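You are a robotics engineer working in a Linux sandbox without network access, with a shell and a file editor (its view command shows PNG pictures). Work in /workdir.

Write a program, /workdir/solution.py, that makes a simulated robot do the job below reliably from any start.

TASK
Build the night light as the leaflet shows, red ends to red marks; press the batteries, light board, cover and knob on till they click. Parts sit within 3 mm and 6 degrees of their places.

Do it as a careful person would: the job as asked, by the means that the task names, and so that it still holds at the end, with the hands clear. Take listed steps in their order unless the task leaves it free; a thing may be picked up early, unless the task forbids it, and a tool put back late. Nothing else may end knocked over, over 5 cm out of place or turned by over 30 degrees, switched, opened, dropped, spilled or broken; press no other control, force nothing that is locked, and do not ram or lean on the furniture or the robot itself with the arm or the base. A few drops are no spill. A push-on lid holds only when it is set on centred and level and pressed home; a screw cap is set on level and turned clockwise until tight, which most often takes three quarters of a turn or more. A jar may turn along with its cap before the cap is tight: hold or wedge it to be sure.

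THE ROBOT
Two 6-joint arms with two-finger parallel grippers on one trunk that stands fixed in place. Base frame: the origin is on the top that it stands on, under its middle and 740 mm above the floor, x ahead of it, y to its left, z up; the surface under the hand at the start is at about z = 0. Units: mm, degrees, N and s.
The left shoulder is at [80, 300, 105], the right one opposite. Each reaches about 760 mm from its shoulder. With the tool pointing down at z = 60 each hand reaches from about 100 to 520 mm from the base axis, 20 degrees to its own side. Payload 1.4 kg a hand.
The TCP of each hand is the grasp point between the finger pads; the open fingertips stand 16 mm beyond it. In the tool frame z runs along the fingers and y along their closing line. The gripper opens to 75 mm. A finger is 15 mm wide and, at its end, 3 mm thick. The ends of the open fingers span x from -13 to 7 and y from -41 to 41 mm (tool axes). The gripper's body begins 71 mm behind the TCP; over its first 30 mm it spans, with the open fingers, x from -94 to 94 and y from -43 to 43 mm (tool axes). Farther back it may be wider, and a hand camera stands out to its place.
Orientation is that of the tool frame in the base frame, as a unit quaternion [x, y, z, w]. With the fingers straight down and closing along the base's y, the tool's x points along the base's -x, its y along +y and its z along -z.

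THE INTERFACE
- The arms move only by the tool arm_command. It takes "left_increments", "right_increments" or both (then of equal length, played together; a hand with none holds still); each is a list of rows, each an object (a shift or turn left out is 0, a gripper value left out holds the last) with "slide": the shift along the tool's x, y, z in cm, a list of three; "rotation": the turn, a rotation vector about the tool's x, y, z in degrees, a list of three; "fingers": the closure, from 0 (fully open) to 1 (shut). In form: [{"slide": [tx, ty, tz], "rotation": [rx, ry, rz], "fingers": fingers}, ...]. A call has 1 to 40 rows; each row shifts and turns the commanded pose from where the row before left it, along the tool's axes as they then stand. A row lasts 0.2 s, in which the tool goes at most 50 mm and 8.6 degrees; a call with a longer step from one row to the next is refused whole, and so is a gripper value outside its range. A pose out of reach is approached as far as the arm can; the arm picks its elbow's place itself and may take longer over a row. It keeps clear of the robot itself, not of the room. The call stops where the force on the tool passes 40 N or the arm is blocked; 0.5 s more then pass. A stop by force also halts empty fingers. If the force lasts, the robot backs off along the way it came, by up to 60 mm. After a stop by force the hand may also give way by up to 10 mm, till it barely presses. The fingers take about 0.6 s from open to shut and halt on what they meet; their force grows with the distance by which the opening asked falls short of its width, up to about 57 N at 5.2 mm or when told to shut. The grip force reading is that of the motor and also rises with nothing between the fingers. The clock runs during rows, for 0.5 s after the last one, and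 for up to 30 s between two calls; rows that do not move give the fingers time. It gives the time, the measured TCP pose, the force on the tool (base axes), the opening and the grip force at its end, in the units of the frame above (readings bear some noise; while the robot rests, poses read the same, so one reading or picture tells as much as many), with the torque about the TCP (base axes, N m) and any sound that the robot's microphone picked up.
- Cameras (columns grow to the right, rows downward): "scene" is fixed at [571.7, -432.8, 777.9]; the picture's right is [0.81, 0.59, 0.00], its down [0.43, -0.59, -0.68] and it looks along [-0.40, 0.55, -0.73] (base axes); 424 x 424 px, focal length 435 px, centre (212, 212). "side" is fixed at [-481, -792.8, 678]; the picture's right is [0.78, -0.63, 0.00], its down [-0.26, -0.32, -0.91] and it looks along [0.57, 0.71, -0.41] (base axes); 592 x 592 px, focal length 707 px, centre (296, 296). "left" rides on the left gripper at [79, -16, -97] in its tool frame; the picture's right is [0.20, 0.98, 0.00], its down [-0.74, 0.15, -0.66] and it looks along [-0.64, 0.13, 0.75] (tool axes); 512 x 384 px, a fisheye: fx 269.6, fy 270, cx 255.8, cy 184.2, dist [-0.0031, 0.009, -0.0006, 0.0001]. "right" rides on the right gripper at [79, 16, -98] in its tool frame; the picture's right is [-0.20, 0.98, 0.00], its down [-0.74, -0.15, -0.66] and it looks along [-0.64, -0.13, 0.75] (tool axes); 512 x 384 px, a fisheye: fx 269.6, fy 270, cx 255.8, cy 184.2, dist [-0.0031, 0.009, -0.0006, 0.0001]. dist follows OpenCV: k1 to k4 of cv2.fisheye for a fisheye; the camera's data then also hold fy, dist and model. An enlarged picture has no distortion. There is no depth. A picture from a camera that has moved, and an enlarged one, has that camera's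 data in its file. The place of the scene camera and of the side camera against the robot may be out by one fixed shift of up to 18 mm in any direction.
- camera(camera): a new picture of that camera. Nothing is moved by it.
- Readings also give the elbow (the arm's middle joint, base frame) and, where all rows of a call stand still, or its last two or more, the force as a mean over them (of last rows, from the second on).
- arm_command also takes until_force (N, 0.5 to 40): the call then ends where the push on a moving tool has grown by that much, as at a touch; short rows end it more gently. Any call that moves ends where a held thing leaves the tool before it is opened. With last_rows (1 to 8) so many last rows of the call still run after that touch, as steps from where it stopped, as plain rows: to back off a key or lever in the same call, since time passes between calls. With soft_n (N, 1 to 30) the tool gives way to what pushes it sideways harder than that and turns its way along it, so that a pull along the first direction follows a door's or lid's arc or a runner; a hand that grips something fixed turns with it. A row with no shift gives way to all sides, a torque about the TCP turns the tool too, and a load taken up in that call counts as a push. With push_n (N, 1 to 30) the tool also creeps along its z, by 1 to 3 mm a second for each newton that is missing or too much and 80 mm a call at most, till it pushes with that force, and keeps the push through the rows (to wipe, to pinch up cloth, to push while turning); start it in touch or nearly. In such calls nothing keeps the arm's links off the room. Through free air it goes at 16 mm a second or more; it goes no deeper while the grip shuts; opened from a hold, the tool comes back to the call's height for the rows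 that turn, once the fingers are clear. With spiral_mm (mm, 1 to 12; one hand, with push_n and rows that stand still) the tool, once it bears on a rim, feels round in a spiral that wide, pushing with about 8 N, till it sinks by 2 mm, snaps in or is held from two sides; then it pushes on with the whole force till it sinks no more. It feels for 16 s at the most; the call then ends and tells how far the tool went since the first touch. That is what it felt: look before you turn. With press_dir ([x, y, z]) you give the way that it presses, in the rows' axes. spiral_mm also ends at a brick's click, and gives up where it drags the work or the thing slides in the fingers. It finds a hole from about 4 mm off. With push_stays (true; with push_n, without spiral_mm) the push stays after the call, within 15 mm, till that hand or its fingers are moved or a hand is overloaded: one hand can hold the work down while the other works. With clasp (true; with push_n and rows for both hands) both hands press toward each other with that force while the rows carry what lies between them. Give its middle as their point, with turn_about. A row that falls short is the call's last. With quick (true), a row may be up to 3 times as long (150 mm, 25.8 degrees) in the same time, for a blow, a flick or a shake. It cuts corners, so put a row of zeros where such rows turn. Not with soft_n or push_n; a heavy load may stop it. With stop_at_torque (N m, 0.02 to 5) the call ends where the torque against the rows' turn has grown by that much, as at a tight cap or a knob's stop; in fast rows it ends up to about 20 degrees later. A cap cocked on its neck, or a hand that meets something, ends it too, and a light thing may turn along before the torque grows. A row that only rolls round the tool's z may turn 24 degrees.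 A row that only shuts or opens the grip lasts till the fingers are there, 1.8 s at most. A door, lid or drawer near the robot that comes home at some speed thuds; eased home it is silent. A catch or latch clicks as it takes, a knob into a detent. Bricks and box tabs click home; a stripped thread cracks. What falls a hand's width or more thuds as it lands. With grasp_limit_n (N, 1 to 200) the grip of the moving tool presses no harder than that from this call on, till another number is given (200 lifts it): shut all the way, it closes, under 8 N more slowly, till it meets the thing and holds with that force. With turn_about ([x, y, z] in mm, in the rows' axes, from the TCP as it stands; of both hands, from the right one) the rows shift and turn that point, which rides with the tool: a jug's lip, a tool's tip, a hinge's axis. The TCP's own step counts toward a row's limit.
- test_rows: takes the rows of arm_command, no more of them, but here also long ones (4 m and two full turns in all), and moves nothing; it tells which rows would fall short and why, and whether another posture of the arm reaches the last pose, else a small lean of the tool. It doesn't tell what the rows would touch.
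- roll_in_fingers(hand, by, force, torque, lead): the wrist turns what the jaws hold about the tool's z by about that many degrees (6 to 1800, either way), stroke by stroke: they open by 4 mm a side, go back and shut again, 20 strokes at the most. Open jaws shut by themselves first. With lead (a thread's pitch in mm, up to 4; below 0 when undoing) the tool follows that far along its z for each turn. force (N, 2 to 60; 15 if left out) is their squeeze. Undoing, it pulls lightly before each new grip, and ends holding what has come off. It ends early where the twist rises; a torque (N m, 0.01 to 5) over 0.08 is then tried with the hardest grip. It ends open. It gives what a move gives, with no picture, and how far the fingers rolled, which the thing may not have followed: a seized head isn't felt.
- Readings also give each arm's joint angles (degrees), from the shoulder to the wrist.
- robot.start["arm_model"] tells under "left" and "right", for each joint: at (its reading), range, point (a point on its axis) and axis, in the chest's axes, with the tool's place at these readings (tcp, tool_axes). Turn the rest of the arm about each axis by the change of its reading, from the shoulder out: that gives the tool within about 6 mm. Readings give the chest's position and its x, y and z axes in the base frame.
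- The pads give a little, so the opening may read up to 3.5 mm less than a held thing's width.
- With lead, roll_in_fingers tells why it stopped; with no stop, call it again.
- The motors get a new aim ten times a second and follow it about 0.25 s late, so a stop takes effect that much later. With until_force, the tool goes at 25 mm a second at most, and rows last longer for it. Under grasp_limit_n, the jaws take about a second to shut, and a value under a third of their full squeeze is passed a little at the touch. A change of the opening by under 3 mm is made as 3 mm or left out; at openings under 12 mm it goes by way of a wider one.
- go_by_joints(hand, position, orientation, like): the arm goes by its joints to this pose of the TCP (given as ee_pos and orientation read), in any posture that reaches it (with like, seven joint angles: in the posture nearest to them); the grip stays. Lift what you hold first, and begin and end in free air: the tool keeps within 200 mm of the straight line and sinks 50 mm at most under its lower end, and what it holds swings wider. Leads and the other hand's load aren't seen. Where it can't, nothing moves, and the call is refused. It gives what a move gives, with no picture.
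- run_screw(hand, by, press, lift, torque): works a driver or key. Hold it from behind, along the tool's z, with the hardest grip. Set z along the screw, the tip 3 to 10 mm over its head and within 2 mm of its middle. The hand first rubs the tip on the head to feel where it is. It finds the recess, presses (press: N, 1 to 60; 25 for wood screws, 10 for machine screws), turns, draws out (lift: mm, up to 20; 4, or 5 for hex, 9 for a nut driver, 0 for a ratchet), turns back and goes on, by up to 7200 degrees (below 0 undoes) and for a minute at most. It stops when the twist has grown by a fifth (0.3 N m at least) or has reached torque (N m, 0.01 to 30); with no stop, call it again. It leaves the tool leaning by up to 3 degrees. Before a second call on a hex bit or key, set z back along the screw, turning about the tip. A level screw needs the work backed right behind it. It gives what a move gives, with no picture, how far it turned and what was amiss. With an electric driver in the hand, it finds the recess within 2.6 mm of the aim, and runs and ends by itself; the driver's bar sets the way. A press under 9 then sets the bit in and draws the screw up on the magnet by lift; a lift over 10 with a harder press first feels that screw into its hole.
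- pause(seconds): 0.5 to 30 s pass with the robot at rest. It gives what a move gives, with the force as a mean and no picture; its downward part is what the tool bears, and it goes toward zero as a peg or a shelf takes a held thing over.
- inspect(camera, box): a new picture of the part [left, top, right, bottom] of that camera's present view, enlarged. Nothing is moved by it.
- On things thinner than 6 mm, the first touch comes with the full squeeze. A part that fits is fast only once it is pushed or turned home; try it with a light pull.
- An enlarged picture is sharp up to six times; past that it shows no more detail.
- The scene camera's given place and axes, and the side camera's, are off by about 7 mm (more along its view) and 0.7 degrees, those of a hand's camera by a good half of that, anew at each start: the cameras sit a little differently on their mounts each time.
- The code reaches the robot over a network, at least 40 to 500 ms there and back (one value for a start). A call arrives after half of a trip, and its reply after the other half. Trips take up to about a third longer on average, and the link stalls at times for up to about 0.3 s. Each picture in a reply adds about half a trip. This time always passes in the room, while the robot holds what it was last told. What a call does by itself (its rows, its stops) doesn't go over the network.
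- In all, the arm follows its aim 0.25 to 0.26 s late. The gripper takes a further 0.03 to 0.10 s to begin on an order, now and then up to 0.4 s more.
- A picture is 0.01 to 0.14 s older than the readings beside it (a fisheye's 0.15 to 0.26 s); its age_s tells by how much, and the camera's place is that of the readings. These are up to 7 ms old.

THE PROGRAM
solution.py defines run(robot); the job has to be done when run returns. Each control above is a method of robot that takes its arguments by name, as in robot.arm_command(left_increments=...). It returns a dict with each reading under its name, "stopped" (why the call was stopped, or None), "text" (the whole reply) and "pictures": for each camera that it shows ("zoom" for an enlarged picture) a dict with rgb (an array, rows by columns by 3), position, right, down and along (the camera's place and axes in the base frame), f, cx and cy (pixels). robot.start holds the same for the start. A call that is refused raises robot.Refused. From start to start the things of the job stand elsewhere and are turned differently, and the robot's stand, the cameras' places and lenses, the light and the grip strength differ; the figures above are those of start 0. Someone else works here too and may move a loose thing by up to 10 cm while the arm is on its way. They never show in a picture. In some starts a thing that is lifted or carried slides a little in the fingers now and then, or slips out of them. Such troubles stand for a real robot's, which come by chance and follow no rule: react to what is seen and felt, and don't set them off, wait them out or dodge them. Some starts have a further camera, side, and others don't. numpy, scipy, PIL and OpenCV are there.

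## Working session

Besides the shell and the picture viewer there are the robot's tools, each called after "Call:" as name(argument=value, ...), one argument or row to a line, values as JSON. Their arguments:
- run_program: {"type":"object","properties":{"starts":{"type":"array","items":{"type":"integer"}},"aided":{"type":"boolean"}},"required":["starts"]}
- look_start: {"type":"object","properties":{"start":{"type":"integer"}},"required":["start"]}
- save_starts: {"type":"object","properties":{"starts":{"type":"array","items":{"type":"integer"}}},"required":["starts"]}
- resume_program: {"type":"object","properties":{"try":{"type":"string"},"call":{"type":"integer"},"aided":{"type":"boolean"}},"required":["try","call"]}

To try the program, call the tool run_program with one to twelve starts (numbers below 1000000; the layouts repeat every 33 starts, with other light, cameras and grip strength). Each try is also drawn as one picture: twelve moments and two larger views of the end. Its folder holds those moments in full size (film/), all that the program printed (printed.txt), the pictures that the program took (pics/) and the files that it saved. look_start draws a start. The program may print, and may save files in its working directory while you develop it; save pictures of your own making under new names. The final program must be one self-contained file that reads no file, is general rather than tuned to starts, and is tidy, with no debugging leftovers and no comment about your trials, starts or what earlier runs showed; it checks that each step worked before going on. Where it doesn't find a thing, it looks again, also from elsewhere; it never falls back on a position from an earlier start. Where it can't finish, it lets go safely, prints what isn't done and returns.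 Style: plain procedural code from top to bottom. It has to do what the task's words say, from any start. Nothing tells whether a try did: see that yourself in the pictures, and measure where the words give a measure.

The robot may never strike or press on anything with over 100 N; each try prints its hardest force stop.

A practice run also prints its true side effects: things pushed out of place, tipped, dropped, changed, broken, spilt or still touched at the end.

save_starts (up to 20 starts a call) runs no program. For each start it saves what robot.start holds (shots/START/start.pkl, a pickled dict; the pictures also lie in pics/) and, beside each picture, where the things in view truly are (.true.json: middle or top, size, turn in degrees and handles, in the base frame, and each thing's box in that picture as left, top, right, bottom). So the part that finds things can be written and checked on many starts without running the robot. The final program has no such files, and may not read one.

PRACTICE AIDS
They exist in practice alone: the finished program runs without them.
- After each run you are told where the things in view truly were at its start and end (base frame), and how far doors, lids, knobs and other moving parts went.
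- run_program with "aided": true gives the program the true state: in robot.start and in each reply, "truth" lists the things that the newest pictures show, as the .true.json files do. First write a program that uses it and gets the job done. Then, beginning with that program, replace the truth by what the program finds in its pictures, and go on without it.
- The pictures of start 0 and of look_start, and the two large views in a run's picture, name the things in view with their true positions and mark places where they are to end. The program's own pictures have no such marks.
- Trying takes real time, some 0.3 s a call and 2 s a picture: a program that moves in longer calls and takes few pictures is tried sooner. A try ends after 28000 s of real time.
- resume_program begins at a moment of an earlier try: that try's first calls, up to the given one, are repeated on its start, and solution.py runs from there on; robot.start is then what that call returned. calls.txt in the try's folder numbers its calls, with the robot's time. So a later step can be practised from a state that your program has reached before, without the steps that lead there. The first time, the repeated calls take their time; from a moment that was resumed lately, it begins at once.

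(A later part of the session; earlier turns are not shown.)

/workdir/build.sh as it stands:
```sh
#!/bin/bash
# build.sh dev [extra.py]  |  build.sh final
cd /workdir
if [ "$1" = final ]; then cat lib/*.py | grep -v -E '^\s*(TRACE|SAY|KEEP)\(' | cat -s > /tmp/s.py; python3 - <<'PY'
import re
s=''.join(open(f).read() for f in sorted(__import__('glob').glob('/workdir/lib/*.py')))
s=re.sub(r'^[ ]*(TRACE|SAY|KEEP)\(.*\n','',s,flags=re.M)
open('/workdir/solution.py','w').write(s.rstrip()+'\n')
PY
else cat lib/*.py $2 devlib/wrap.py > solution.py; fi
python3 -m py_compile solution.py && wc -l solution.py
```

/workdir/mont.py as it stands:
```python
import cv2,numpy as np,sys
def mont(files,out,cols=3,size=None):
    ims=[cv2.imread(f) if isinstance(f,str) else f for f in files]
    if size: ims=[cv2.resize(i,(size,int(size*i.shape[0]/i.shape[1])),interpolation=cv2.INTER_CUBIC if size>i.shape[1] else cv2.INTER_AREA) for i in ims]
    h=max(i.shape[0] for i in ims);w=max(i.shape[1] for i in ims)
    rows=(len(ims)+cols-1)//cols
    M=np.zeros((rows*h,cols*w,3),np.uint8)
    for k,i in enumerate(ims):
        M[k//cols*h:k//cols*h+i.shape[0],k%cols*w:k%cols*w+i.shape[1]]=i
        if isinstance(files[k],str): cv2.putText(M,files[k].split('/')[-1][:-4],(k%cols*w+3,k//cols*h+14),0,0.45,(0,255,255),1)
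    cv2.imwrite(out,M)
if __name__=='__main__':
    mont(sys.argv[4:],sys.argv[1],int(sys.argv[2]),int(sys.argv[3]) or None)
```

View /workdir/runs/054_start160/film.png

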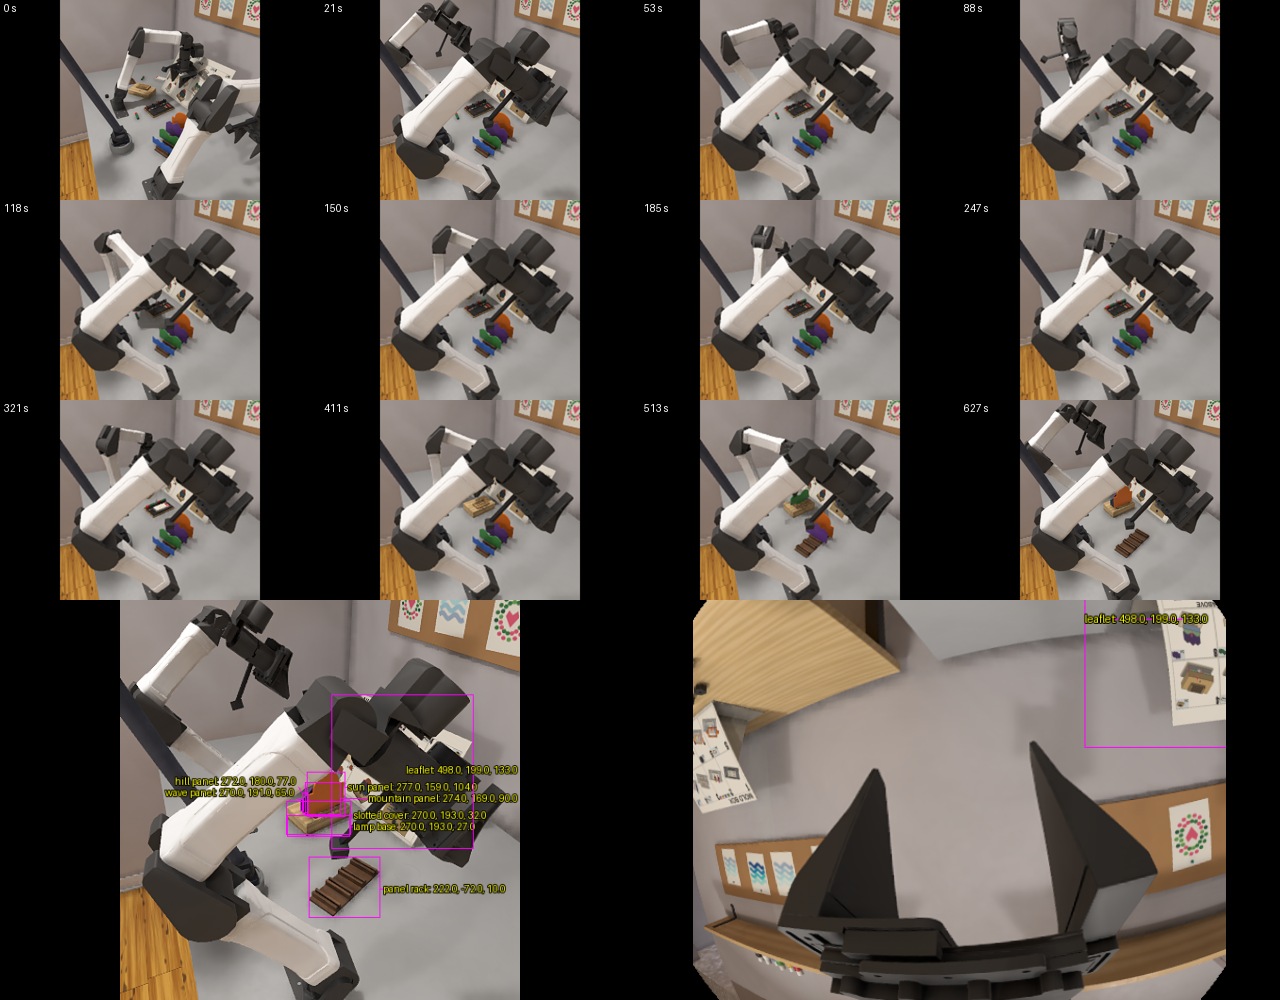

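Call:
run_program(
  starts=[168,169,170,171,172,173,174,175,176,177,178,179],
)

```text
start 168: the program ran to its end; ended at 742 s after 358 calls; force stops 0; side effects: none; picture: runs/055_start168/film.png
truly, at the start (base frame, mm): lamp base middle [412.0, 189.0, 27.0], turned 9.0 degrees; wave panel middle [287.0, 61.0, 31.0], turned -162.0 degrees; hill panel middle [301.0, 17.0, 43.0], turned -162.0 degrees; mountain panel middle [315.0, -27.0, 56.0], turned -162.0 degrees; sun panel middle [329.0, -69.0, 70.0], turned -162.0 degrees; battery middle [601.0, 183.0, 7.0], turned 143.0 degrees; battery middle [550.0, 279.0, 7.0], turned 135.0 degrees; light board middle [634.0, 335.0, 8.0], turned 26.0 degrees; slotted cover middle [357.0, 453.0, 22.0], turned -120.0 degrees; dimmer knob middle [499.0, 428.0, 9.0], turned 28.0 degrees; battery rest middle [629.0, 474.0, 7.0], turned -45.0 degrees; panel rack middle [308.0, -5.0, 10.0], turned -162.0 degrees; leaflet middle [535.0, -118.0, 133.0], turned -145.0 degrees
truly, at the end (base frame, mm): lamp base middle [412.0, 189.0, 27.0], turned 9.0 degrees; wave panel middle [411.0, 191.0, 65.0], turned -171.0 degrees; hill panel middle [410.0, 202.0, 77.0], turned -171.0 degrees; mountain panel middle [409.0, 213.0, 90.0], turned -171.0 degrees; sun panel middle [407.0, 224.0, 104.0], turned -171.0 degrees; battery middle [456.0, 167.0, 27.0], turned 8.0 degrees; battery middle [377.0, 155.0, 27.0], turned 8.0 degrees; light board middle [409.0, 207.0, 24.0], turned 8.0 degrees; slotted cover middle [412.0, 189.0, 32.0], turned 9.0 degrees; dimmer knob middle [416.0, 161.0, 51.0], turned 40.0 degrees; leaflet middle [535.0, -118.0, 133.0], turned -145.0 degrees; panel rack middle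 [308.0, -4.0, 10.0], turned -163.0 degrees
The night light is built.

start 169: the program ran to its end; ended at 598 s after 319 calls; force stops 0; side effects: none; picture: runs/055_start169/film.png
truly, at the start (base frame, mm): lamp base middle [196.0, 72.0, 27.0], turned 158.0 degrees; wave panel middle [184.0, -224.0, 31.0], turned -64.0 degrees; hill panel middle [225.0, -203.0, 43.0], turned -64.0 degrees; mountain panel middle [267.0, -183.0, 56.0], turned -64.0 degrees; sun panel middle [307.0, -163.0, 70.0], turned -64.0 degrees; battery middle [502.0, 328.0, 7.0], turned 163.0 degrees; battery middle [404.0, 334.0, 7.0], turned 54.0 degrees; light board middle [379.0, 565.0, 8.0], turned 49.0 degrees; slotted cover middle [275.0, 244.0, 22.0], turned -175.0 degrees; dimmer knob middle [334.0, -6.0, 9.0], turned 108.0 degrees; panel rack middle [246.0, -193.0, 10.0], turned -64.0 degrees; battery rest middle [260.0, 430.0, 7.0], turned 0.0 degrees; leaflet middle [573.0, 43.0, 133.0], turned -96.0 degrees
truly, at the end (base frame, mm): lamp base middle [195.0, 74.0, 27.0], turned 158.0 degrees; wave panel middle [194.0, 72.0, 65.0], turned -22.0 degrees; hill panel middle [189.0, 62.0, 77.0], turned -22.0 degrees; mountain panel middle [185.0, 52.0, 90.0], turned -22.0 degrees; sun panel middle [181.0, 42.0, 104.0], turned -22.0 degrees; battery middle [168.0, 115.0, 27.0], turned 158.0 degrees; battery middle [242.0, 85.0, 28.0], turned 157.0 degrees; light board middle [187.0, 57.0, 24.0], turned 158.0 degrees; slotted cover middle [195.0, 74.0, 32.0], turned 158.0 degrees; dimmer knob middle [205.0, 100.0, 51.0], turned -36.0 degrees; battery rest middle [260.0, 430.0, 7.0], turned 0.0 degrees; panel rack middle [246.0, -193.0, 10.0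], turned -64.0 degrees
The night light is built.

start 170: the program ran to its end; ended at 571 s after 294 calls; force stops 0; side effects: none; picture: runs/055_start170/film.png
truly, at the start (base frame, mm): lamp base middle [420.0, 281.0, 27.0], turned -83.0 degrees; wave panel middle [137.0, -129.0, 31.0], turned -56.0 degrees; hill panel middle [175.0, -103.0, 43.0], turned -56.0 degrees; mountain panel middle [213.0, -77.0, 56.0], turned -56.0 degrees; sun panel middle [249.0, -51.0, 70.0], turned -56.0 degrees; battery middle [396.0, 571.0, 7.0], turned 98.0 degrees; battery middle [186.0, 410.0, 7.0], turned 145.0 degrees; light board middle [488.0, 462.0, 8.0], turned -107.0 degrees; slotted cover middle [277.0, 98.0, 22.0], turned 96.0 degrees; dimmer knob middle [412.0, 476.0, 9.0], turned 30.0 degrees; battery rest middle [260.0, 530.0, 7.0], turned 0.0 degrees; panel rack middle [194.0, -90.0, 10.0], turned -56.0 degrees
truly, at the end (base frame, mm): lamp base middle [420.0, 283.0, 27.0], turned -82.0 degrees; wave panel middle [422.0, 283.0, 65.0], turned -82.0 degrees; hill panel middle [433.0, 285.0, 77.0], turned -82.0 degrees; mountain panel middle [444.0, 286.0, 90.0], turned -83.0 degrees; sun panel middle [455.0, 287.0, 104.0], turned -82.0 degrees; battery middle [398.0, 239.0, 28.0], turned -82.0 degrees; battery middle [387.0, 319.0, 28.0], turned -82.0 degrees; light board middle [439.0, 285.0, 24.0], turned -83.0 degrees; slotted cover middle [420.0, 283.0, 32.0], turned -82.0 degrees; dimmer knob middle [392.0, 279.0, 51.0], turned 114.0 degrees; battery rest middle [260.0, 530.0, 7.0], turned 0.0 degrees; panel rack middle [194.0, -89.0, 10.0], turned -55.0 degrees
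The night light is built.

start 171: the program ran to its end; ended at 571 s after 327 calls; force stops 0; side effects: none; picture: runs/055_start171/film.png
truly, at the start (base frame, mm): lamp base middle [299.0, 93.0, 27.0], turned 176.0 degrees; wave panel middle [257.0, -182.0, 31.0], turned -91.0 degrees; hill panel middle [303.0, -183.0, 43.0], turned -91.0 degrees; mountain panel middle [349.0, -184.0, 56.0], turned -91.0 degrees; sun panel middle [393.0, -185.0, 70.0], turned -91.0 degrees; battery middle [543.0, 371.0, 7.0], turned 109.0 degrees; battery middle [172.0, 102.0, 7.0], turned 138.0 degrees; light board middle [113.0, 22.0, 8.0], turned 46.0 degrees; slotted cover middle [301.0, 255.0, 22.0], turned 170.0 degrees; dimmer knob middle [424.0, 328.0, 9.0], turned 139.0 degrees; panel rack middle [326.0, -184.0, 10.0], turned -91.0 degrees; battery rest middle [260.0, 430.0, 7.0], turned 0.0 degrees; leaflet middle [612.0, 103.0, 133.0], turned -88.0 degrees
truly, at the end (base frame, mm): lamp base middle [299.0, 93.0, 27.0], turned 177.0 degrees; wave panel middle [298.0, 91.0, 65.0], turned 177.0 degrees; hill panel middle [298.0, 80.0, 77.0], turned 177.0 degrees; mountain panel middle [297.0, 69.0, 90.0], turned 176.0 degrees; sun panel middle [297.0, 58.0, 104.0], turned 176.0 degrees; battery middle [260.0, 124.0, 27.0], turned 176.0 degrees; battery middle [340.0, 119.0, 28.0], turned 176.0 degrees; light board middle [297.0, 74.0, 24.0], turned 176.0 degrees; slotted cover middle [299.0, 93.0, 32.0], turned 177.0 degrees; dimmer knob middle [300.0, 121.0, 51.0], turned 15.0 degrees; battery rest middle [260.0, 430.0, 7.0], turned 0.0 degrees; panel rack middle [324.0, -184.0, 10.0], turned -91.0 degrees
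The night light is built.

start 172: the program ran to its end; ended at 542 s after 292 calls; force stops 0; side effects: none; picture: runs/055_start172/film.png
truly, at the start (base frame, mm): lamp base middle [277.0, 158.0, 27.0], turned 91.0 degrees; wave panel middle [257.0, -100.0, 31.0], turned -73.0 degrees; hill panel middle [301.0, -87.0, 43.0], turned -73.0 degrees; mountain panel middle [345.0, -73.0, 56.0], turned -73.0 degrees; sun panel middle [388.0, -61.0, 70.0], turned -73.0 degrees; battery middle [367.0, 505.0, 7.0], turned 147.0 degrees; battery middle [166.0, 608.0, 7.0], turned -7.0 degrees; light board middle [433.0, 541.0, 8.0], turned 102.0 degrees; slotted cover middle [199.0, 392.0, 22.0], turned -101.0 degrees; dimmer knob middle [401.0, 341.0, 9.0], turned 17.0 degrees; battery rest middle [260.0, 530.0, 7.0], turned 0.0 degrees; panel rack middle [323.0, -80.0, 10.0], turned -73.0 degrees
truly, at the end (base frame, mm): lamp base middle [277.0, 158.0, 27.0], turned 91.0 degrees; wave panel middle [274.0, 158.0, 65.0], turned -89.0 degrees; hill panel middle [264.0, 157.0, 77.0], turned -88.0 degrees; mountain panel middle [252.0, 157.0, 90.0], turned -89.0 degrees; sun panel middle [242.0, 157.0, 104.0], turned -89.0 degrees; battery middle [306.0, 119.0, 28.0], turned 91.0 degrees; light board middle [258.0, 158.0, 24.0], turned 91.0 degrees; slotted cover middle [277.0, 158.0, 32.0], turned 91.0 degrees; dimmer knob middle [305.0, 159.0, 51.0], turned -131.0 degrees; battery rest middle [260.0, 530.0, 7.0], turned 0.0 degrees; panel rack middle [321.0, -80.0, 10.0], turned -74.0 degrees; leaflet middle [612.0, 238.0, 133.0], turned -95.0 degrees
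The night light is built.

start 173: the program ran to its end; ended at 524 s after 300 calls; force stops 0; side effects: none; picture: runs/055_start173/film.png
truly, at the start (base frame, mm): lamp base middle [352.0, -79.0, 27.0], turned 48.0 degrees; wave panel middle [404.0, -356.0, 31.0], turned -10.0 degrees; hill panel middle [413.0, -310.0, 43.0], turned -10.0 degrees; mountain panel middle [421.0, -265.0, 56.0], turned -10.0 degrees; sun panel middle [429.0, -221.0, 70.0], turned -10.0 degrees; battery middle [153.0, 191.0, 7.0], turned -69.0 degrees; battery middle [122.0, 138.0, 7.0], turned 15.0 degrees; light board middle [247.0, -242.0, 8.0], turned -96.0 degrees; slotted cover middle [206.0, 22.0, 22.0], turned 104.0 degrees; dimmer knob middle [67.0, -73.0, 9.0], turned 59.0 degrees; panel rack middle [417.0, -288.0, 10.0], turned -10.0 degrees; leaflet middle [526.0, 135.0, 133.0], turned -35.0 degrees; battery rest middle [21.0, 134.0, 7.0], turned 45.0 degrees
truly, at the end (base frame, mm): lamp base middle [352.0, -79.0, 27.0], turned 48.0 degrees; wave panel middle [351.0, -77.0, 65.0], turned 48.0 degrees; hill panel middle [342.0, -70.0, 77.0], turned 48.0 degrees; mountain panel middle [334.0, -62.0, 90.0], turned 48.0 degrees; sun panel middle [326.0, -55.0, 104.0], turned 48.0 degrees; battery middle [400.0, -68.0, 27.0], turned 48.0 degrees; battery middle [346.0, -127.0, 27.0], turned 48.0 degrees; light board middle [338.0, -66.0, 24.0], turned 48.0 degrees; slotted cover middle [352.0, -79.0, 32.0], turned 48.0 degrees; dimmer knob middle [373.0, -98.0, 51.0], turned -178.0 degrees; panel rack middle [417.0, -289.0, 10.0], turned -10.0 degrees; battery rest middle [21.0, 134.0, 7.0], turned 45.0 degrees; leaflet middle [526.0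, 135.0, 133.0], turned -35.0 degrees
The night light is built.

start 174: the program ran to its end; ended at 716 s after 382 calls; force stops 0; side effects: none; picture: runs/055_start174/film.png
truly, at the start (base frame, mm): lamp base middle [251.0, -178.0, 27.0], turned -94.0 degrees; wave panel middle [297.0, -358.0, 31.0], turned -111.0 degrees; hill panel middle [340.0, -375.0, 43.0], turned -111.0 degrees; mountain panel middle [383.0, -391.0, 56.0], turned -111.0 degrees; sun panel middle [425.0, -407.0, 70.0], turned -111.0 degrees; battery middle [350.0, 286.0, 7.0], turned 161.0 degrees; battery middle [311.0, 96.0, 7.0], turned 102.0 degrees; light board middle [425.0, 269.0, 8.0], turned 102.0 degrees; slotted cover middle [136.0, 49.0, 22.0], turned -73.0 degrees; dimmer knob middle [338.0, 207.0, 9.0], turned -2.0 degrees; panel rack middle [361.0, -383.0, 10.0], turned -111.0 degrees; battery rest middle [260.0, 230.0, 7.0], turned 0.0 degrees; leaflet middle [517.0, -61.0, 133.0], turned -90.0 degrees
truly, at the end (base frame, mm): lamp base middle [251.0, -177.0, 27.0], turned -95.0 degrees; wave panel middle [253.0, -177.0, 65.0], turned -95.0 degrees; hill panel middle [264.0, -178.0, 77.0], turned 85.0 degrees; mountain panel middle [275.0, -179.0, 90.0], turned 85.0 degrees; sun panel middle [286.0, -180.0, 104.0], turned -95.0 degrees; battery middle [219.0, -214.0, 28.0], turned -95.0 degrees; battery middle [226.0, -135.0, 27.0], turned -95.0 degrees; light board middle [269.0, -179.0, 24.0], turned -95.0 degrees; slotted cover middle [251.0, -177.0, 32.0], turned -95.0 degrees; dimmer knob middle [223.0, -175.0, 51.0], turned 27.0 degrees; battery rest middle [260.0, 230.0, 7.0], turned 0.0 degrees; panel rack middle [362.0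, -383.0, 10.0], turned -111.0 degrees; leaflet middle [517.0, -61.0, 133.0], turned -90.0 degrees
Trying again: the first battery has moved
Trying again: the second battery slipped out of the fingers
Trying again: the mountain slipped out of the fingers
The night light is built.

start 175: the program ran to its end; ended at 579 s after 314 calls; force stops 0; side effects: none; picture: runs/055_start175/film.png
truly, at the start (base frame, mm): lamp base middle [297.0, 207.0, 27.0], turned -13.0 degrees; wave panel middle [119.0, -11.0, 31.0], turned -62.0 degrees; hill panel middle [160.0, 10.0, 43.0], turned -62.0 degrees; mountain panel middle [201.0, 32.0, 56.0], turned -62.0 degrees; sun panel middle [240.0, 52.0, 70.0], turned -62.0 degrees; battery middle [82.0, 624.0, 7.0], turned 62.0 degrees; battery middle [222.0, 428.0, 7.0], turned -67.0 degrees; light board middle [350.0, 414.0, 8.0], turned -136.0 degrees; slotted cover middle [453.0, 664.0, 22.0], turned 78.0 degrees; dimmer knob middle [446.0, 296.0, 9.0], turned -8.0 degrees; leaflet middle [615.0, 242.0, 133.0], turned -85.0 degrees; panel rack middle [180.0, 21.0, 10.0], turned -62.0 degrees; battery rest middle [260.0, 630.0, 7.0], turned 0.0 degrees
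truly, at the end (base frame, mm): lamp base middle [297.0, 207.0, 27.0], turned -13.0 degrees; wave panel middle [298.0, 210.0, 65.0], turned -13.0 degrees; hill panel middle [300.0, 220.0, 77.0], turned -13.0 degrees; mountain panel middle [303.0, 231.0, 90.0], turned -13.0 degrees; sun panel middle [305.0, 242.0, 104.0], turned -13.0 degrees; battery middle [330.0, 171.0, 27.0], turned -13.0 degrees; battery middle [252.0, 189.0, 27.0], turned -14.0 degrees; light board middle [302.0, 226.0, 24.0], turned -13.0 degrees; slotted cover middle [297.0, 207.0, 32.0], turned -13.0 degrees; dimmer knob middle [291.0, 180.0, 51.0], turned -95.0 degrees; battery rest middle [260.0, 630.0, 7.0], turned 0.0 degrees; panel rack middle [181.0, 21.0, 10.0], turned -62.0 degrees
The night light is built.

start 176: the program ran to its end; ended at 688 s after 355 calls; force stops 0; side effects: none; picture: runs/055_start176/film.png
truly, at the start (base frame, mm): lamp base middle [217.0, -13.0, 27.0], turned -162.0 degrees; wave panel middle [255.0, -275.0, 31.0], turned -55.0 degrees; hill panel middle [292.0, -249.0, 43.0], turned -55.0 degrees; mountain panel middle [330.0, -222.0, 56.0], turned -55.0 degrees; sun panel middle [366.0, -196.0, 70.0], turned -55.0 degrees; battery middle [168.0, 459.0, 7.0], turned -88.0 degrees; battery middle [551.0, 208.0, 7.0], turned -6.0 degrees; light board middle [461.0, 258.0, 8.0], turned -129.0 degrees; slotted cover middle [275.0, 267.0, 22.0], turned 34.0 degrees; dimmer knob middle [418.0, 531.0, 9.0], turned -170.0 degrees; panel rack middle [311.0, -235.0, 10.0], turned -55.0 degrees; battery rest middle [260.0, 430.0, 7.0], turned 0.0 degrees; leaflet middle [537.0, -66.0, 133.0], turned -92.0 degrees
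truly, at the end (base frame, mm): lamp base middle [215.0, -13.0, 27.0], turned -162.0 degrees; wave panel middle [216.0, -16.0, 65.0], turned -162.0 degrees; hill panel middle [220.0, -26.0, 77.0], turned 18.0 degrees; mountain panel middle [223.0, -36.0, 90.0], turned 18.0 degrees; sun panel middle [227.0, -46.0, 104.0], turned 18.0 degrees; battery middle [245.0, 26.0, 28.0], turned -162.0 degrees; battery middle [169.0, 1.0, 27.0], turned -162.0 degrees; light board middle [221.0, -31.0, 24.0], turned -162.0 degrees; slotted cover middle [215.0, -13.0, 32.0], turned -162.0 degrees; dimmer knob middle [207.0, 14.0, 51.0], turned -45.0 degrees; panel rack middle [311.0, -235.0, 10.0], turned -55.0 degrees; battery rest middle [260.0, 430.0, 7.0], turned 0.0 degrees
Trying again: the second battery is not where it was
The night light is built.

start 177: the program ran to its end; ended at 990 s after 440 calls; force stops 0; side effects: none; picture: runs/055_start177/film.png
truly, at the start (base frame, mm): lamp base middle [230.0, -228.0, 27.0], turned -89.0 degrees; wave panel middle [180.0, -385.0, 31.0], turned -111.0 degrees; hill panel middle [223.0, -401.0, 43.0], turned -111.0 degrees; mountain panel middle [266.0, -418.0, 56.0], turned -111.0 degrees; sun panel middle [308.0, -434.0, 70.0], turned -111.0 degrees; battery middle [436.0, 64.0, 7.0], turned 3.0 degrees; battery middle [67.0, 82.0, 7.0], turned 39.0 degrees; light board middle [346.0, -260.0, 8.0], turned 55.0 degrees; slotted cover middle [182.0, -45.0, 22.0], turned -114.0 degrees; dimmer knob middle [301.0, -63.0, 9.0], turned -13.0 degrees; battery rest middle [260.0, 130.0, 7.0], turned 0.0 degrees; panel rack middle [245.0, -410.0, 10.0], turned -111.0 degrees
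truly, at the end (base frame, mm): lamp base middle [231.0, -229.0, 27.0], turned -89.0 degrees; wave panel middle [234.0, -229.0, 65.0], turned 91.0 degrees; hill panel middle [244.0, -228.0, 77.0], turned 91.0 degrees; mountain panel middle [255.0, -228.0, 90.0], turned 91.0 degrees; sun panel middle [270.0, -228.0, 104.0], turned 91.0 degrees; battery middle [202.0, -189.0, 27.0], turned -90.0 degrees; light board middle [250.0, -228.0, 24.0], turned -89.0 degrees; slotted cover middle [231.0, -229.0, 32.0], turned -89.0 degrees; dimmer knob middle [203.0, -229.0, 51.0], turned -100.0 degrees; panel rack middle [245.0, -410.0, 10.0], turned -111.0 degrees; battery rest middle [260.0, 130.0, 7.0], turned 0.0 degrees; leaflet middle [573.0, -257.0, 133.0], turned -77.0 degrees
Trying again: the mountain slipped out of the fingers
Trying again: the sun leans
Trying again: the fingers missed the sun
Stopped: the sun was not found
Not fitted: sun

start 178: the program ran to its end; ended at 570 s after 327 calls; force stops 0; side effects: none; picture: runs/055_start178/film.png
truly, at the start (base frame, mm): lamp base middle [267.0, -171.0, 27.0], turned -7.0 degrees; wave panel middle [168.0, -358.0, 31.0], turned -106.0 degrees; hill panel middle [212.0, -371.0, 43.0], turned -106.0 degrees; mountain panel middle [256.0, -383.0, 56.0], turned -106.0 degrees; sun panel middle [299.0, -396.0, 70.0], turned -106.0 degrees; battery middle [329.0, 239.0, 10.0], turned -143.0 degrees; battery middle [448.0, -131.0, 7.0], turned 3.0 degrees; light board middle [214.0, 373.0, 8.0], turned 4.0 degrees; slotted cover middle [248.0, 85.0, 22.0], turned 86.0 degrees; dimmer knob middle [82.0, -19.0, 9.0], turned 106.0 degrees; battery rest middle [380.0, 217.0, 7.0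], turned 16.0 degrees; panel rack middle [234.0, -377.0, 10.0], turned -106.0 degrees
truly, at the end (base frame, mm): lamp base middle [267.0, -170.0, 27.0], turned -8.0 degrees; wave panel middle [268.0, -168.0, 65.0], turned 172.0 degrees; hill panel middle [269.0, -157.0, 77.0], turned -8.0 degrees; mountain panel middle [270.0, -146.0, 90.0], turned -8.0 degrees; sun panel middle [271.0, -135.0, 104.0], turned -8.0 degrees; battery middle [223.0, -193.0, 28.0], turned -8.0 degrees; battery middle [303.0, -204.0, 28.0], turned -8.0 degrees; light board middle [269.0, -152.0, 24.0], turned -8.0 degrees; slotted cover middle [267.0, -170.0, 32.0], turned -8.0 degrees; dimmer knob middle [263.0, -198.0, 51.0], turned -142.0 degrees; panel rack middle [234.0, -377.0, 10.0], turned -106.0 degrees; battery rest middle [380.0, 217.0, 7.0], turned 15.0 degrees
The night light is built.

start 179: the program ran to its end; ended at 566 s after 301 calls; force stops 0; side effects: none; picture: runs/055_start179/film.png
truly, at the start (base frame, mm): lamp base middle [245.0, -170.0, 27.0], turned -74.0 degrees; wave panel middle [175.0, -419.0, 31.0], turned -88.0 degrees; hill panel middle [221.0, -417.0, 43.0], turned -88.0 degrees; mountain panel middle [267.0, -415.0, 56.0], turned -88.0 degrees; sun panel middle [311.0, -414.0, 70.0], turned -88.0 degrees; battery middle [319.0, 88.0, 7.0], turned -31.0 degrees; battery middle [239.0, 136.0, 7.0], turned 61.0 degrees; light board middle [397.0, -80.0, 8.0], turned 89.0 degrees; slotted cover middle [132.0, 49.0, 22.0], turned -85.0 degrees; dimmer knob middle [406.0, 218.0, 9.0], turned -169.0 degrees; battery rest middle [260.0, 230.0, 7.0], turned 0.0 degrees; panel rack middle [244.0, -416.0, 10.0],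 turned -88.0 degrees
truly, at the end (base frame, mm): lamp base middle [245.0, -170.0, 27.0], turned -74.0 degrees; wave panel middle [247.0, -170.0, 65.0], turned -74.0 degrees; hill panel middle [258.0, -167.0, 77.0], turned -74.0 degrees; mountain panel middle [269.0, -164.0, 90.0], turned 106.0 degrees; sun panel middle [279.0, -161.0, 104.0], turned 106.0 degrees; battery middle [207.0, -139.0, 28.0], turned -74.0 degrees; battery middle [229.0, -216.0, 28.0], turned -74.0 degrees; light board middle [263.0, -165.0, 24.0], turned -74.0 degrees; slotted cover middle [245.0, -170.0, 32.0], turned -74.0 degrees; dimmer knob middle [218.0, -178.0, 51.0], turned 126.0 degrees; battery rest middle [260.0, 230.0, 7.0], turned 0.0 degrees; panel rack middle [244.0, -416.0, 10.0], turned -88.0 degrees; leaflet middle [601.0, -266.0, 133.0], turned -95.0 degrees
Trying again: the knob has moved
The night light is built.
```

```bash
cd /workdir; ls runs/055_start177 | head; ls runs/055_start177/pics | wc -l; sed -n '270,380p' runs/055_start177/calls.txt | cut -c1-200
```

```text
calls.txt
film
film.png
pics
printed.txt
solution.py
366
270 558.5 s inspect
271 565.0 s arm_command
272 565.3 s inspect
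273 567.6 s arm_command
274 569.0 s arm_command
275 570.6 s arm_command
276 572.6 s arm_command
277 572.9 s inspect
278 583.0 s arm_command
279 586.0 s arm_command
280 586.2 s inspect
281 586.8 s inspect
282 589.8 s arm_command
283 590.0 s inspect
284 592.5 s arm_command
285 594.5 s arm_command
286 595.9 s arm_command
287 598.1 s arm_command
288 600.1 s arm_command
289 601.5 s arm_command
290 603.0 s arm_command
291 605.0 s arm_command
292 605.2 s inspect
293 615.7 s arm_command
294 617.5 s arm_command
295 617.7 s inspect
296 620.4 s arm_command
297 622.0 s arm_command
298 624.0 s arm_command
299 624.3 s inspect
300 633.8 s arm_command
301 636.8 s arm_command
302 637.0 s inspect
303 637.6 s inspect
304 640.2 s arm_command
305 640.5 s inspect
306 642.2 s arm_command
307 643.6 s arm_command
308 645.0 s arm_command
309 646.4 s arm_command
310 647.8 s arm_command
311 650.1 s arm_command
312 652.1 s arm_command
313 653.4 s arm_command
314 655.8 s arm_command
315 658.0 s arm_command
316 659.4 s arm_command
317 660.9 s arm_command
318 662.9 s arm_command
319 663.2 s inspect
320 669.4 s arm_command
321 669.7 s inspect
322 670.3 s inspect
323 670.8 s inspect
324 671.5 s inspect
325 672.2 s inspect
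326 672.8 s inspect
327 676.9 s arm_command
328 684.7 s arm_command
329 685.0 s inspect
330 686.7 s arm_command
331 686.9 s inspect
332 689.3 s arm_command
333 690.8 s arm_command
334 692.1 s arm_command
335 693.5 s arm_command
336 695.0 s arm_command
337 697.3 s arm_command
338 705.0 s arm_command
339 708.1 s arm_command
340 708.4 s camera
341 710.5 s inspect
342 713.7 s arm_command
343 715.4 s arm_command
344 715.7 s camera
345 717.8 s inspect
346 722.8 s arm_command
347 723.1 s camera
348 725.3 s inspect
349 728.4 s arm_command
350 728.6 s camera
351 730.8 s inspect
352 736.1 s arm_command
353 736.4 s camera
354 738.6 s inspect
355 743.2 s arm_command
356 743.5 s camera
357 745.8 s inspect
358 750.9 s arm_command
359 751.1 s camera
360 753.4 s inspect
361 757.5 s arm_command
362 757.8 s camera
363 760.1 s inspect
364 765.8 s arm_command
365 766.0 s camera
366 768.5 s inspect
367 771.9 s arm_command
368 772.2 s camera
369 774.5 s inspect
370 779.3 s arm_command
371 779.6 s camera
372 781.9 s inspect
373 787.5 s arm_command
374 787.7 s camera
375 793.5 s arm_command
376 793.8 s camera
377 796.0 s inspect
378 802.0 s arm_command
379 802.3 s camera
380 804.6 s inspect
```

View /workdir/runs/055_start177/film.png

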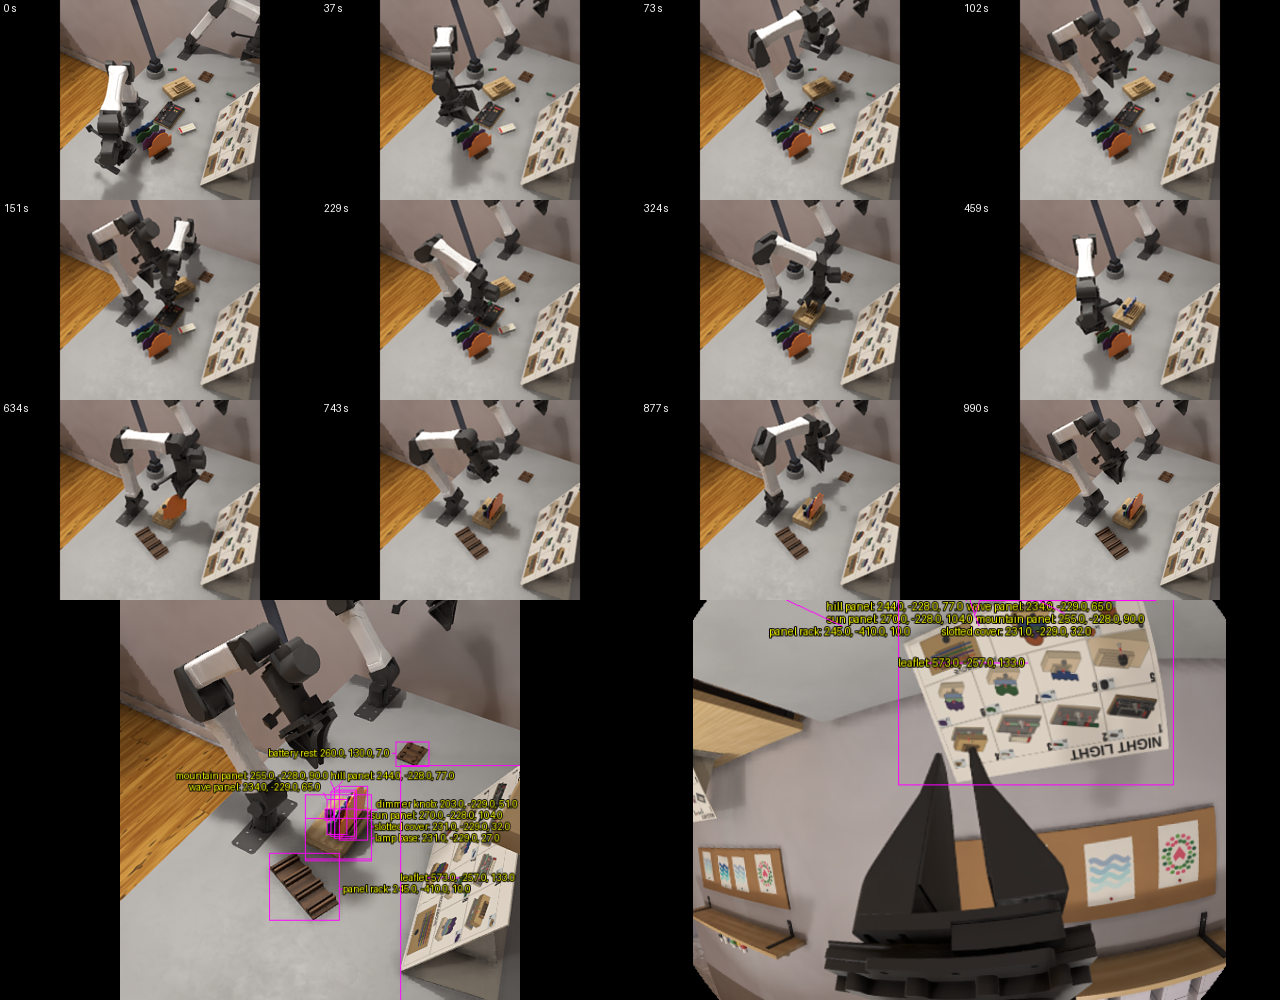

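```bash
cd /workdir && ls runs/055_start177/pics | grep png | tail -85 | head -32 | tr '\n' ' '; echo; awk '$1>=299 && $1<=352 && ($4=="inspect"||$4=="camera"){printf "%s:%s ",$1,$4}' runs/055_start177/calls.txt; echo; awk '$4=="inspect"||$4=="camera"{n++; if($1>=299&&$1<=352) printf "%s->%d ",$1,n}' runs/055_start177/calls.txt; ls runs/055_start177/pics | head -4;  cat devlib/exp11.py
```

```text
310_zoom.png 312_zoom.png 314_zoom.png 320_zoom.png 323_zoom.png 324_zoom.png 326_zoom.png 336_zoom.png 339_zoom.png 343_zoom.png 347_zoom.png 348_zoom.png 350_zoom.png 364_zoom.png 367_zoom.png 368_zoom.png 369_zoom.png 370_zoom.png 371_zoom.png 372_zoom.png 375_zoom.png 377_zoom.png 387_right.png 388_zoom.png 391_right.png 392_zoom.png 394_right.png 395_zoom.png 397_right.png 398_zoom.png 400_right.png 401_zoom.png 
299:inspect 302:inspect 303:inspect 305:inspect 319:inspect 321:inspect 322:inspect 323:inspect 324:inspect 325:inspect 326:inspect 329:inspect 331:inspect 340:camera 341:inspect 344:camera 345:inspect 347:camera 348:inspect 350:camera 351:inspect 
299->104 302->105 303->106 305->107 319->108 321->109 322->110 323->111 324->112 325->113 326->114 329->115 331->116 340->117 341->118 344->119 345->120 347->121 348->122 350->123 351->124 000_left.json
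000_left.png
000_right.json
000_right.png


# ---------------------------------------------------------------- go on from a kept moment (practice only)
def resumed(robot):
    import pickle, glob
    here = np.array(robot.start['left_ee_pos'] + robot.start['right_ee_pos'])
    best = None
    for f in glob.glob('/workdir/runs/%s/log.pkl' % RUNS):
        L = pickle.load(open(f, 'rb'))
        for key in L['jobs']:
            r = [e[2] for e in L['log'][:key[0] + 1] if 'left_ee_pos' in e[2]][-1]
            d = length(np.array(r['left_ee_pos'] + r['right_ee_pos']) - here) + abs(r['time_s'] - robot.start['time_s']) / 20
            if best is None or d < best[0]: best = d, f, key, L['jobs'][key]
    print('resumed', best[1].split('/')[-2], best[2], '%.1f' % best[0])
    job = {'goals': dict(PLACES), 'clicked': False, 'pressed': False, **pickle.loads(best[3]), 'robot': robot}
    for arm in job['arms'].values(): arm.setdefault('tried', [])
    return job, next(n for n in PLACES if not at_place(job, n))
def run(robot):
    job, name = resumed(robot)
    try:
        fit_part(job, name); print('fitted', name)
    except Trouble as trouble:
        print('Stopped:', trouble)
RUNS = '043_start107'
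```

```bash
cd /workdir && rm -f v/*.png; P=runs/055_start177/pics; python3 mont.py v/m.png 5 340 $P/343_zoom.png $P/347_zoom.png $P/348_zoom.png $P/350_zoom.png $P/364_zoom.png $P/367_zoom.png $P/368_zoom.png $P/369_zoom.png $P/370_zoom.png $P/371_zoom.png $P/372_zoom.png $P/375_zoom.png $P/377_zoom.png $P/387_right.png $P/388_zoom.png $P/391_right.png $P/392_zoom.png $P/394_right.png $P/395_zoom.png $P/398_zoom.png; grep -n -i -E "lean" runs/050_start122/said.txt | head; tail -32 runs/050_start122/said.txt | cut -c1-150
```

```text
[274 475s] down sun [ 6.4 -0.4 10.7] [0.6 1.  0. ]
[275 477s] down sun [ 0.3  0.  10.3] [1.7 1.  0.8]
[276 478s] down sun [-0.3  0.5 10.3] [2.1 0.  0.6]
[277 480s] down sun [-0.4 -0.5  6.4] [-0.7 -0.3 -1.2]
[278 482s] down sun [ 1.  -0.3 -0.6] [-0.1 -0.1  2.1]
[282 486s]   #77 observe sun share 1.00 n 149 odd 2 moved [ 0.3  0.2 -0.8  2.8  0.  -0.1]
[284 492s]   #78 observe wave share 1.00 n 91 odd 0 moved [-0.2  0.  -0.6  0.5 -0.1  0.3]
[285 492s]   #79 observe cover share 0.99 n 71 odd 1 moved [ 0.1 -0.4  0.  -0.1  0.2 -0.1]
[286 492s]   #80 observe wave share 1.00 n 93 odd 0 moved [-0.2  0.4 -0.5  0.5 -0.2  0.3]
[287 492s]   #81 observe hill share 1.00 n 66 odd 1 moved [ 0.3 -0.5 -0.4 -0.3 -0.1 -0.1]
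[288 492s]   #82 observe mountain share 1.00 n 73 odd 0 moved [-0.2  0.5 -0.1  0.4  0.2  0. ]
[289 492s]   #83 observe sun share 1.00 n 79 odd 2 moved [-0.2 -0.3 -0.6  2.4 -0.  -0.3]
[289 492s] ===== sun right score 129 True out [0. 0. 1.] pitch 15
[291 500s]   #84 observe sun share 0.96 n 121 odd 0 moved [-0.1  0.7 -0.1  0.6  0.2 -0.2]
[293 504s] closed sun 3.1 [-0.1  0.4  0.1 -0.  -0.2  0.2]
[295 506s]   #85 held sun share 0.98 n 122 odd -1 moved [ 0.2  0.3 -0.   0.3 -0.2  0.1]
[297 508s]   #86 observe cover share 1.00 n 81 odd 0 moved [ 0.2 -0.   0.4  0.1 -0.  -0.1]
[298 508s]   #87 held sun share 0.98 n 129 odd -1 moved [-0.2  0.1  0.1  0.1  0.   0.1]
[300 511s]   #88 observe cover share 1.00 n 80 odd 0 moved [-0.2  0.2  0.2  0.1  0.1  0.1]
[302 513s] try sun cover (0, 0) 1
[303 515s] down sun [ 7.  -0.5 11.1] [0.6 1.9 1.1]
[304 517s] down sun [ 0.2 -0.   9.5] [1.3 1.4 0.9]
[305 518s] down sun [-0.6 -0.2  9.2] [1.6 0.9 1.4]
[306 520s] down sun [-0.3 -0.8  5.2] [-1.2 -0.8 -1.8]
[307 522s] down sun [ 0.7 -0.3 -0.4] [-1.5 -0.3  1.6]
[311 526s]   #89 observe sun share 0.58 n 64 odd 1 moved [ 0.4 -0.6 -0.2  0.4  0.1  0.5]
[313 532s]   #90 observe wave share 1.00 n 96 odd 1 moved [-0.8 -0.  -0.9  0.2 -0.   0.3]
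[314 532s]   #91 observe cover share 1.00 n 72 odd 1 moved [-0.2 -0.6 -0.2 -0.3 -0.  -0.1]
[315 532s]   #92 observe wave share 0.99 n 119 odd 0 moved [-0.3  0.5 -0.6  0.2 -0.   0.3]
[316 532s]   #93 observe hill share 1.00 n 68 odd 1 moved [ 0.1 -0.5 -0.5 -0.5  0.1  0.2]
[317 532s]   #94 observe mountain share 0.97 n 64 odd 1 moved [-0.2  1.   0.   0.7  0.1  0.2]
[318 532s]   #95 observe sun share 1.00 n 63 odd 2 moved [-0.  -1.1 -0.9 -0.9  0.2  0.2]
```

View /workdir/v/m.png

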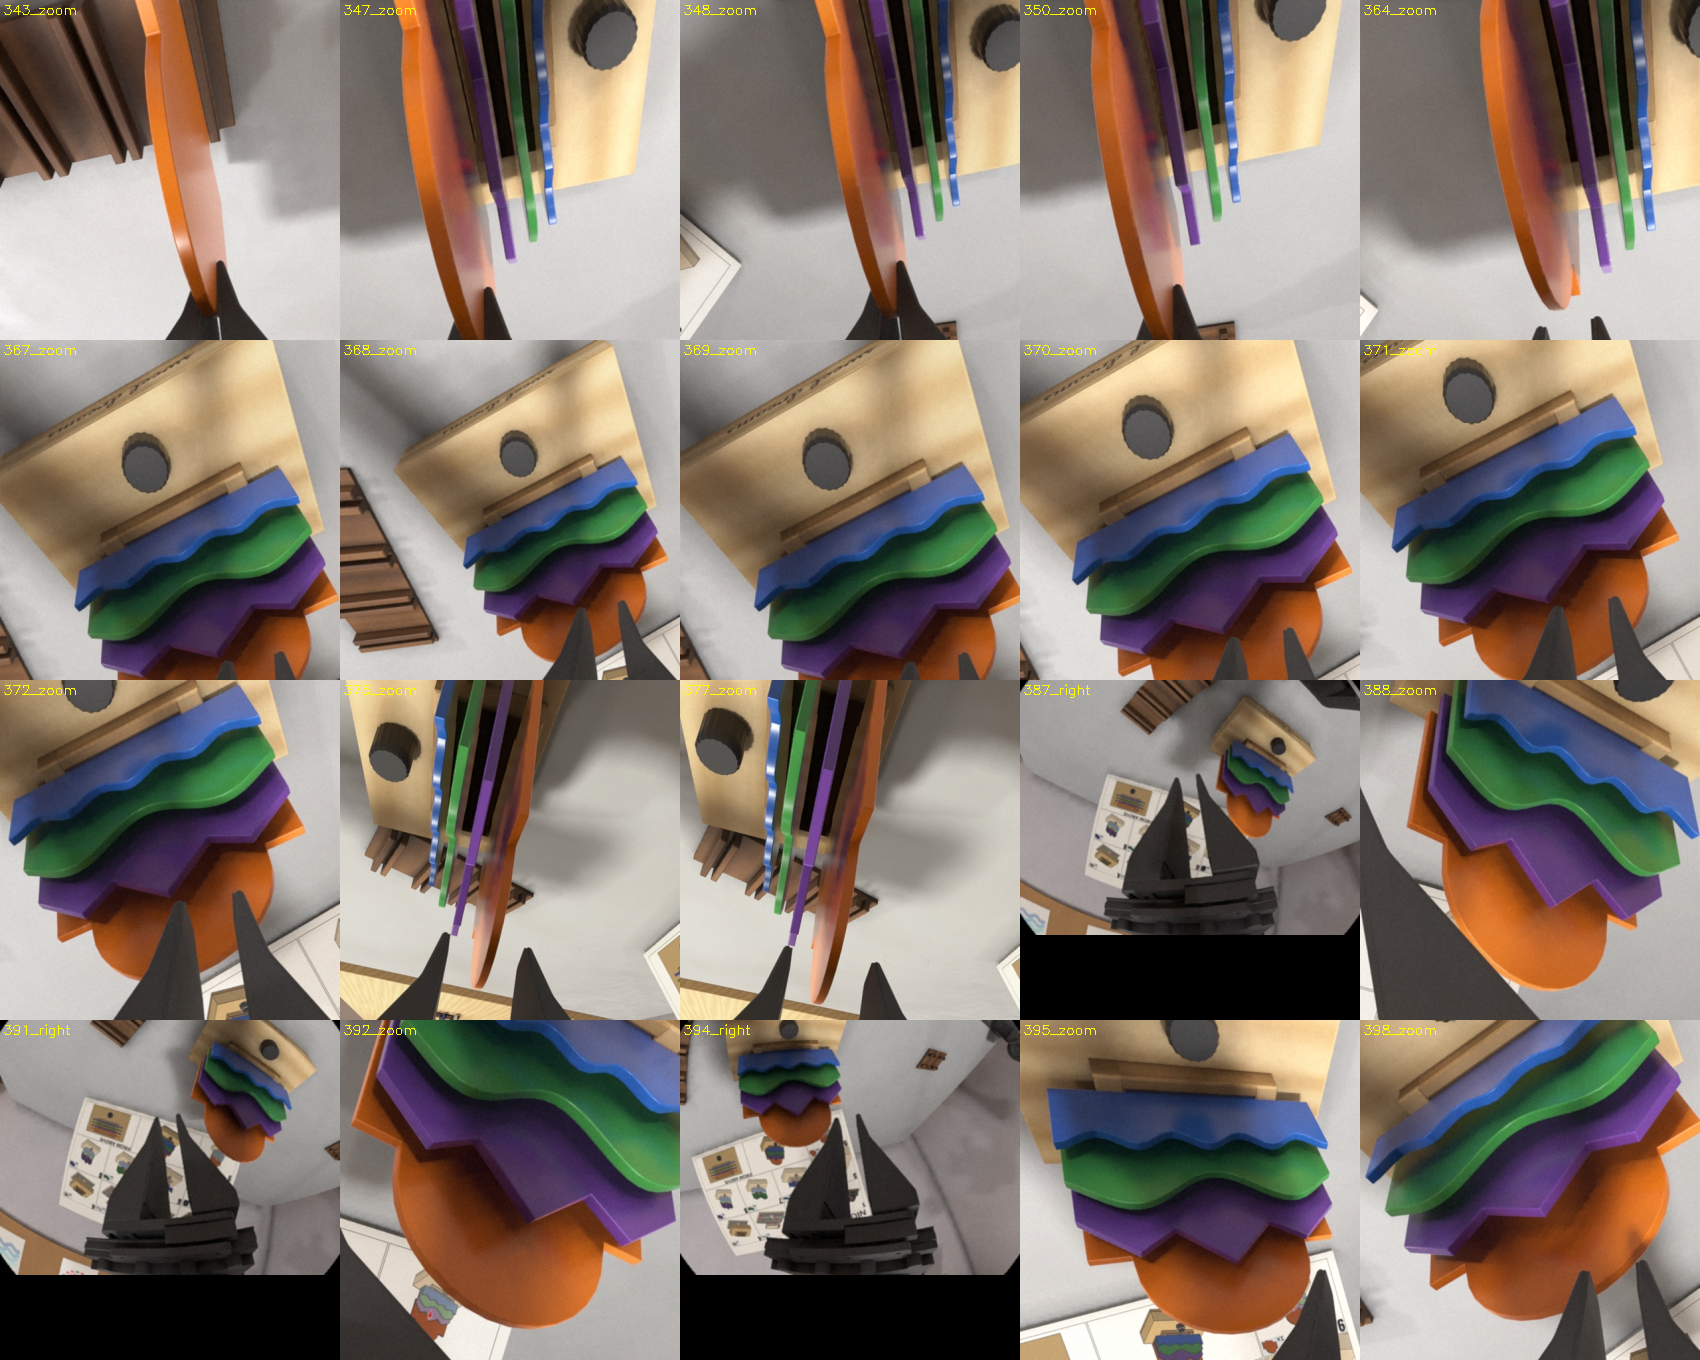

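```bash
cd /workdir && cp solution.py /tmp/final_055.py && ./build.sh dev
```

```text
2403 solution.py
```

Call:
run_program(
  starts=[177],
  aided=true,
)

```text
start 177: the program ran to its end; ended at 602 s after 306 calls; force stops 0; side effects: none; picture: runs/056_start177/film.png
truly, at the start (base frame, mm): lamp base middle [230.0, -228.0, 27.0], turned -89.0 degrees; wave panel middle [180.0, -385.0, 31.0], turned -111.0 degrees; hill panel middle [223.0, -401.0, 43.0], turned -111.0 degrees; mountain panel middle [266.0, -418.0, 56.0], turned -111.0 degrees; sun panel middle [308.0, -434.0, 70.0], turned -111.0 degrees; battery middle [436.0, 64.0, 7.0], turned 3.0 degrees; battery middle [67.0, 82.0, 7.0], turned 39.0 degrees; light board middle [346.0, -260.0, 8.0], turned 55.0 degrees; slotted cover middle [182.0, -45.0, 22.0], turned -114.0 degrees; dimmer knob middle [301.0, -63.0, 9.0], turned -13.0 degrees; battery rest middle [260.0, 130.0, 7.0], turned 0.0 degrees; panel rack middle [245.0, -410.0, 10.0], turned -111.0 degrees
truly, at the end (base frame, mm): lamp base middle [229.0, -228.0, 27.0], turned -90.0 degrees; wave panel middle [232.0, -228.0, 65.0], turned 90.0 degrees; hill panel middle [243.0, -228.0, 77.0], turned 91.0 degrees; mountain panel middle [254.0, -228.0, 90.0], turned -89.0 degrees; sun panel middle [265.0, -228.0, 104.0], turned 90.0 degrees; battery middle [202.0, -269.0, 28.0], turned -89.0 degrees; light board middle [248.0, -228.0, 24.0], turned -90.0 degrees; slotted cover middle [229.0, -228.0, 32.0], turned -90.0 degrees; dimmer knob middle [201.0, -229.0, 51.0], turned -100.0 degrees; panel rack middle [245.0, -410.0, 10.0], turned -111.0 degrees; battery rest middle [260.0, 130.0, 7.0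], turned 0.0 degrees; leaflet middle [573.0, -257.0, 133.0], turned -77.0 degrees
The night light is built.
calls 306 cpu 53
```

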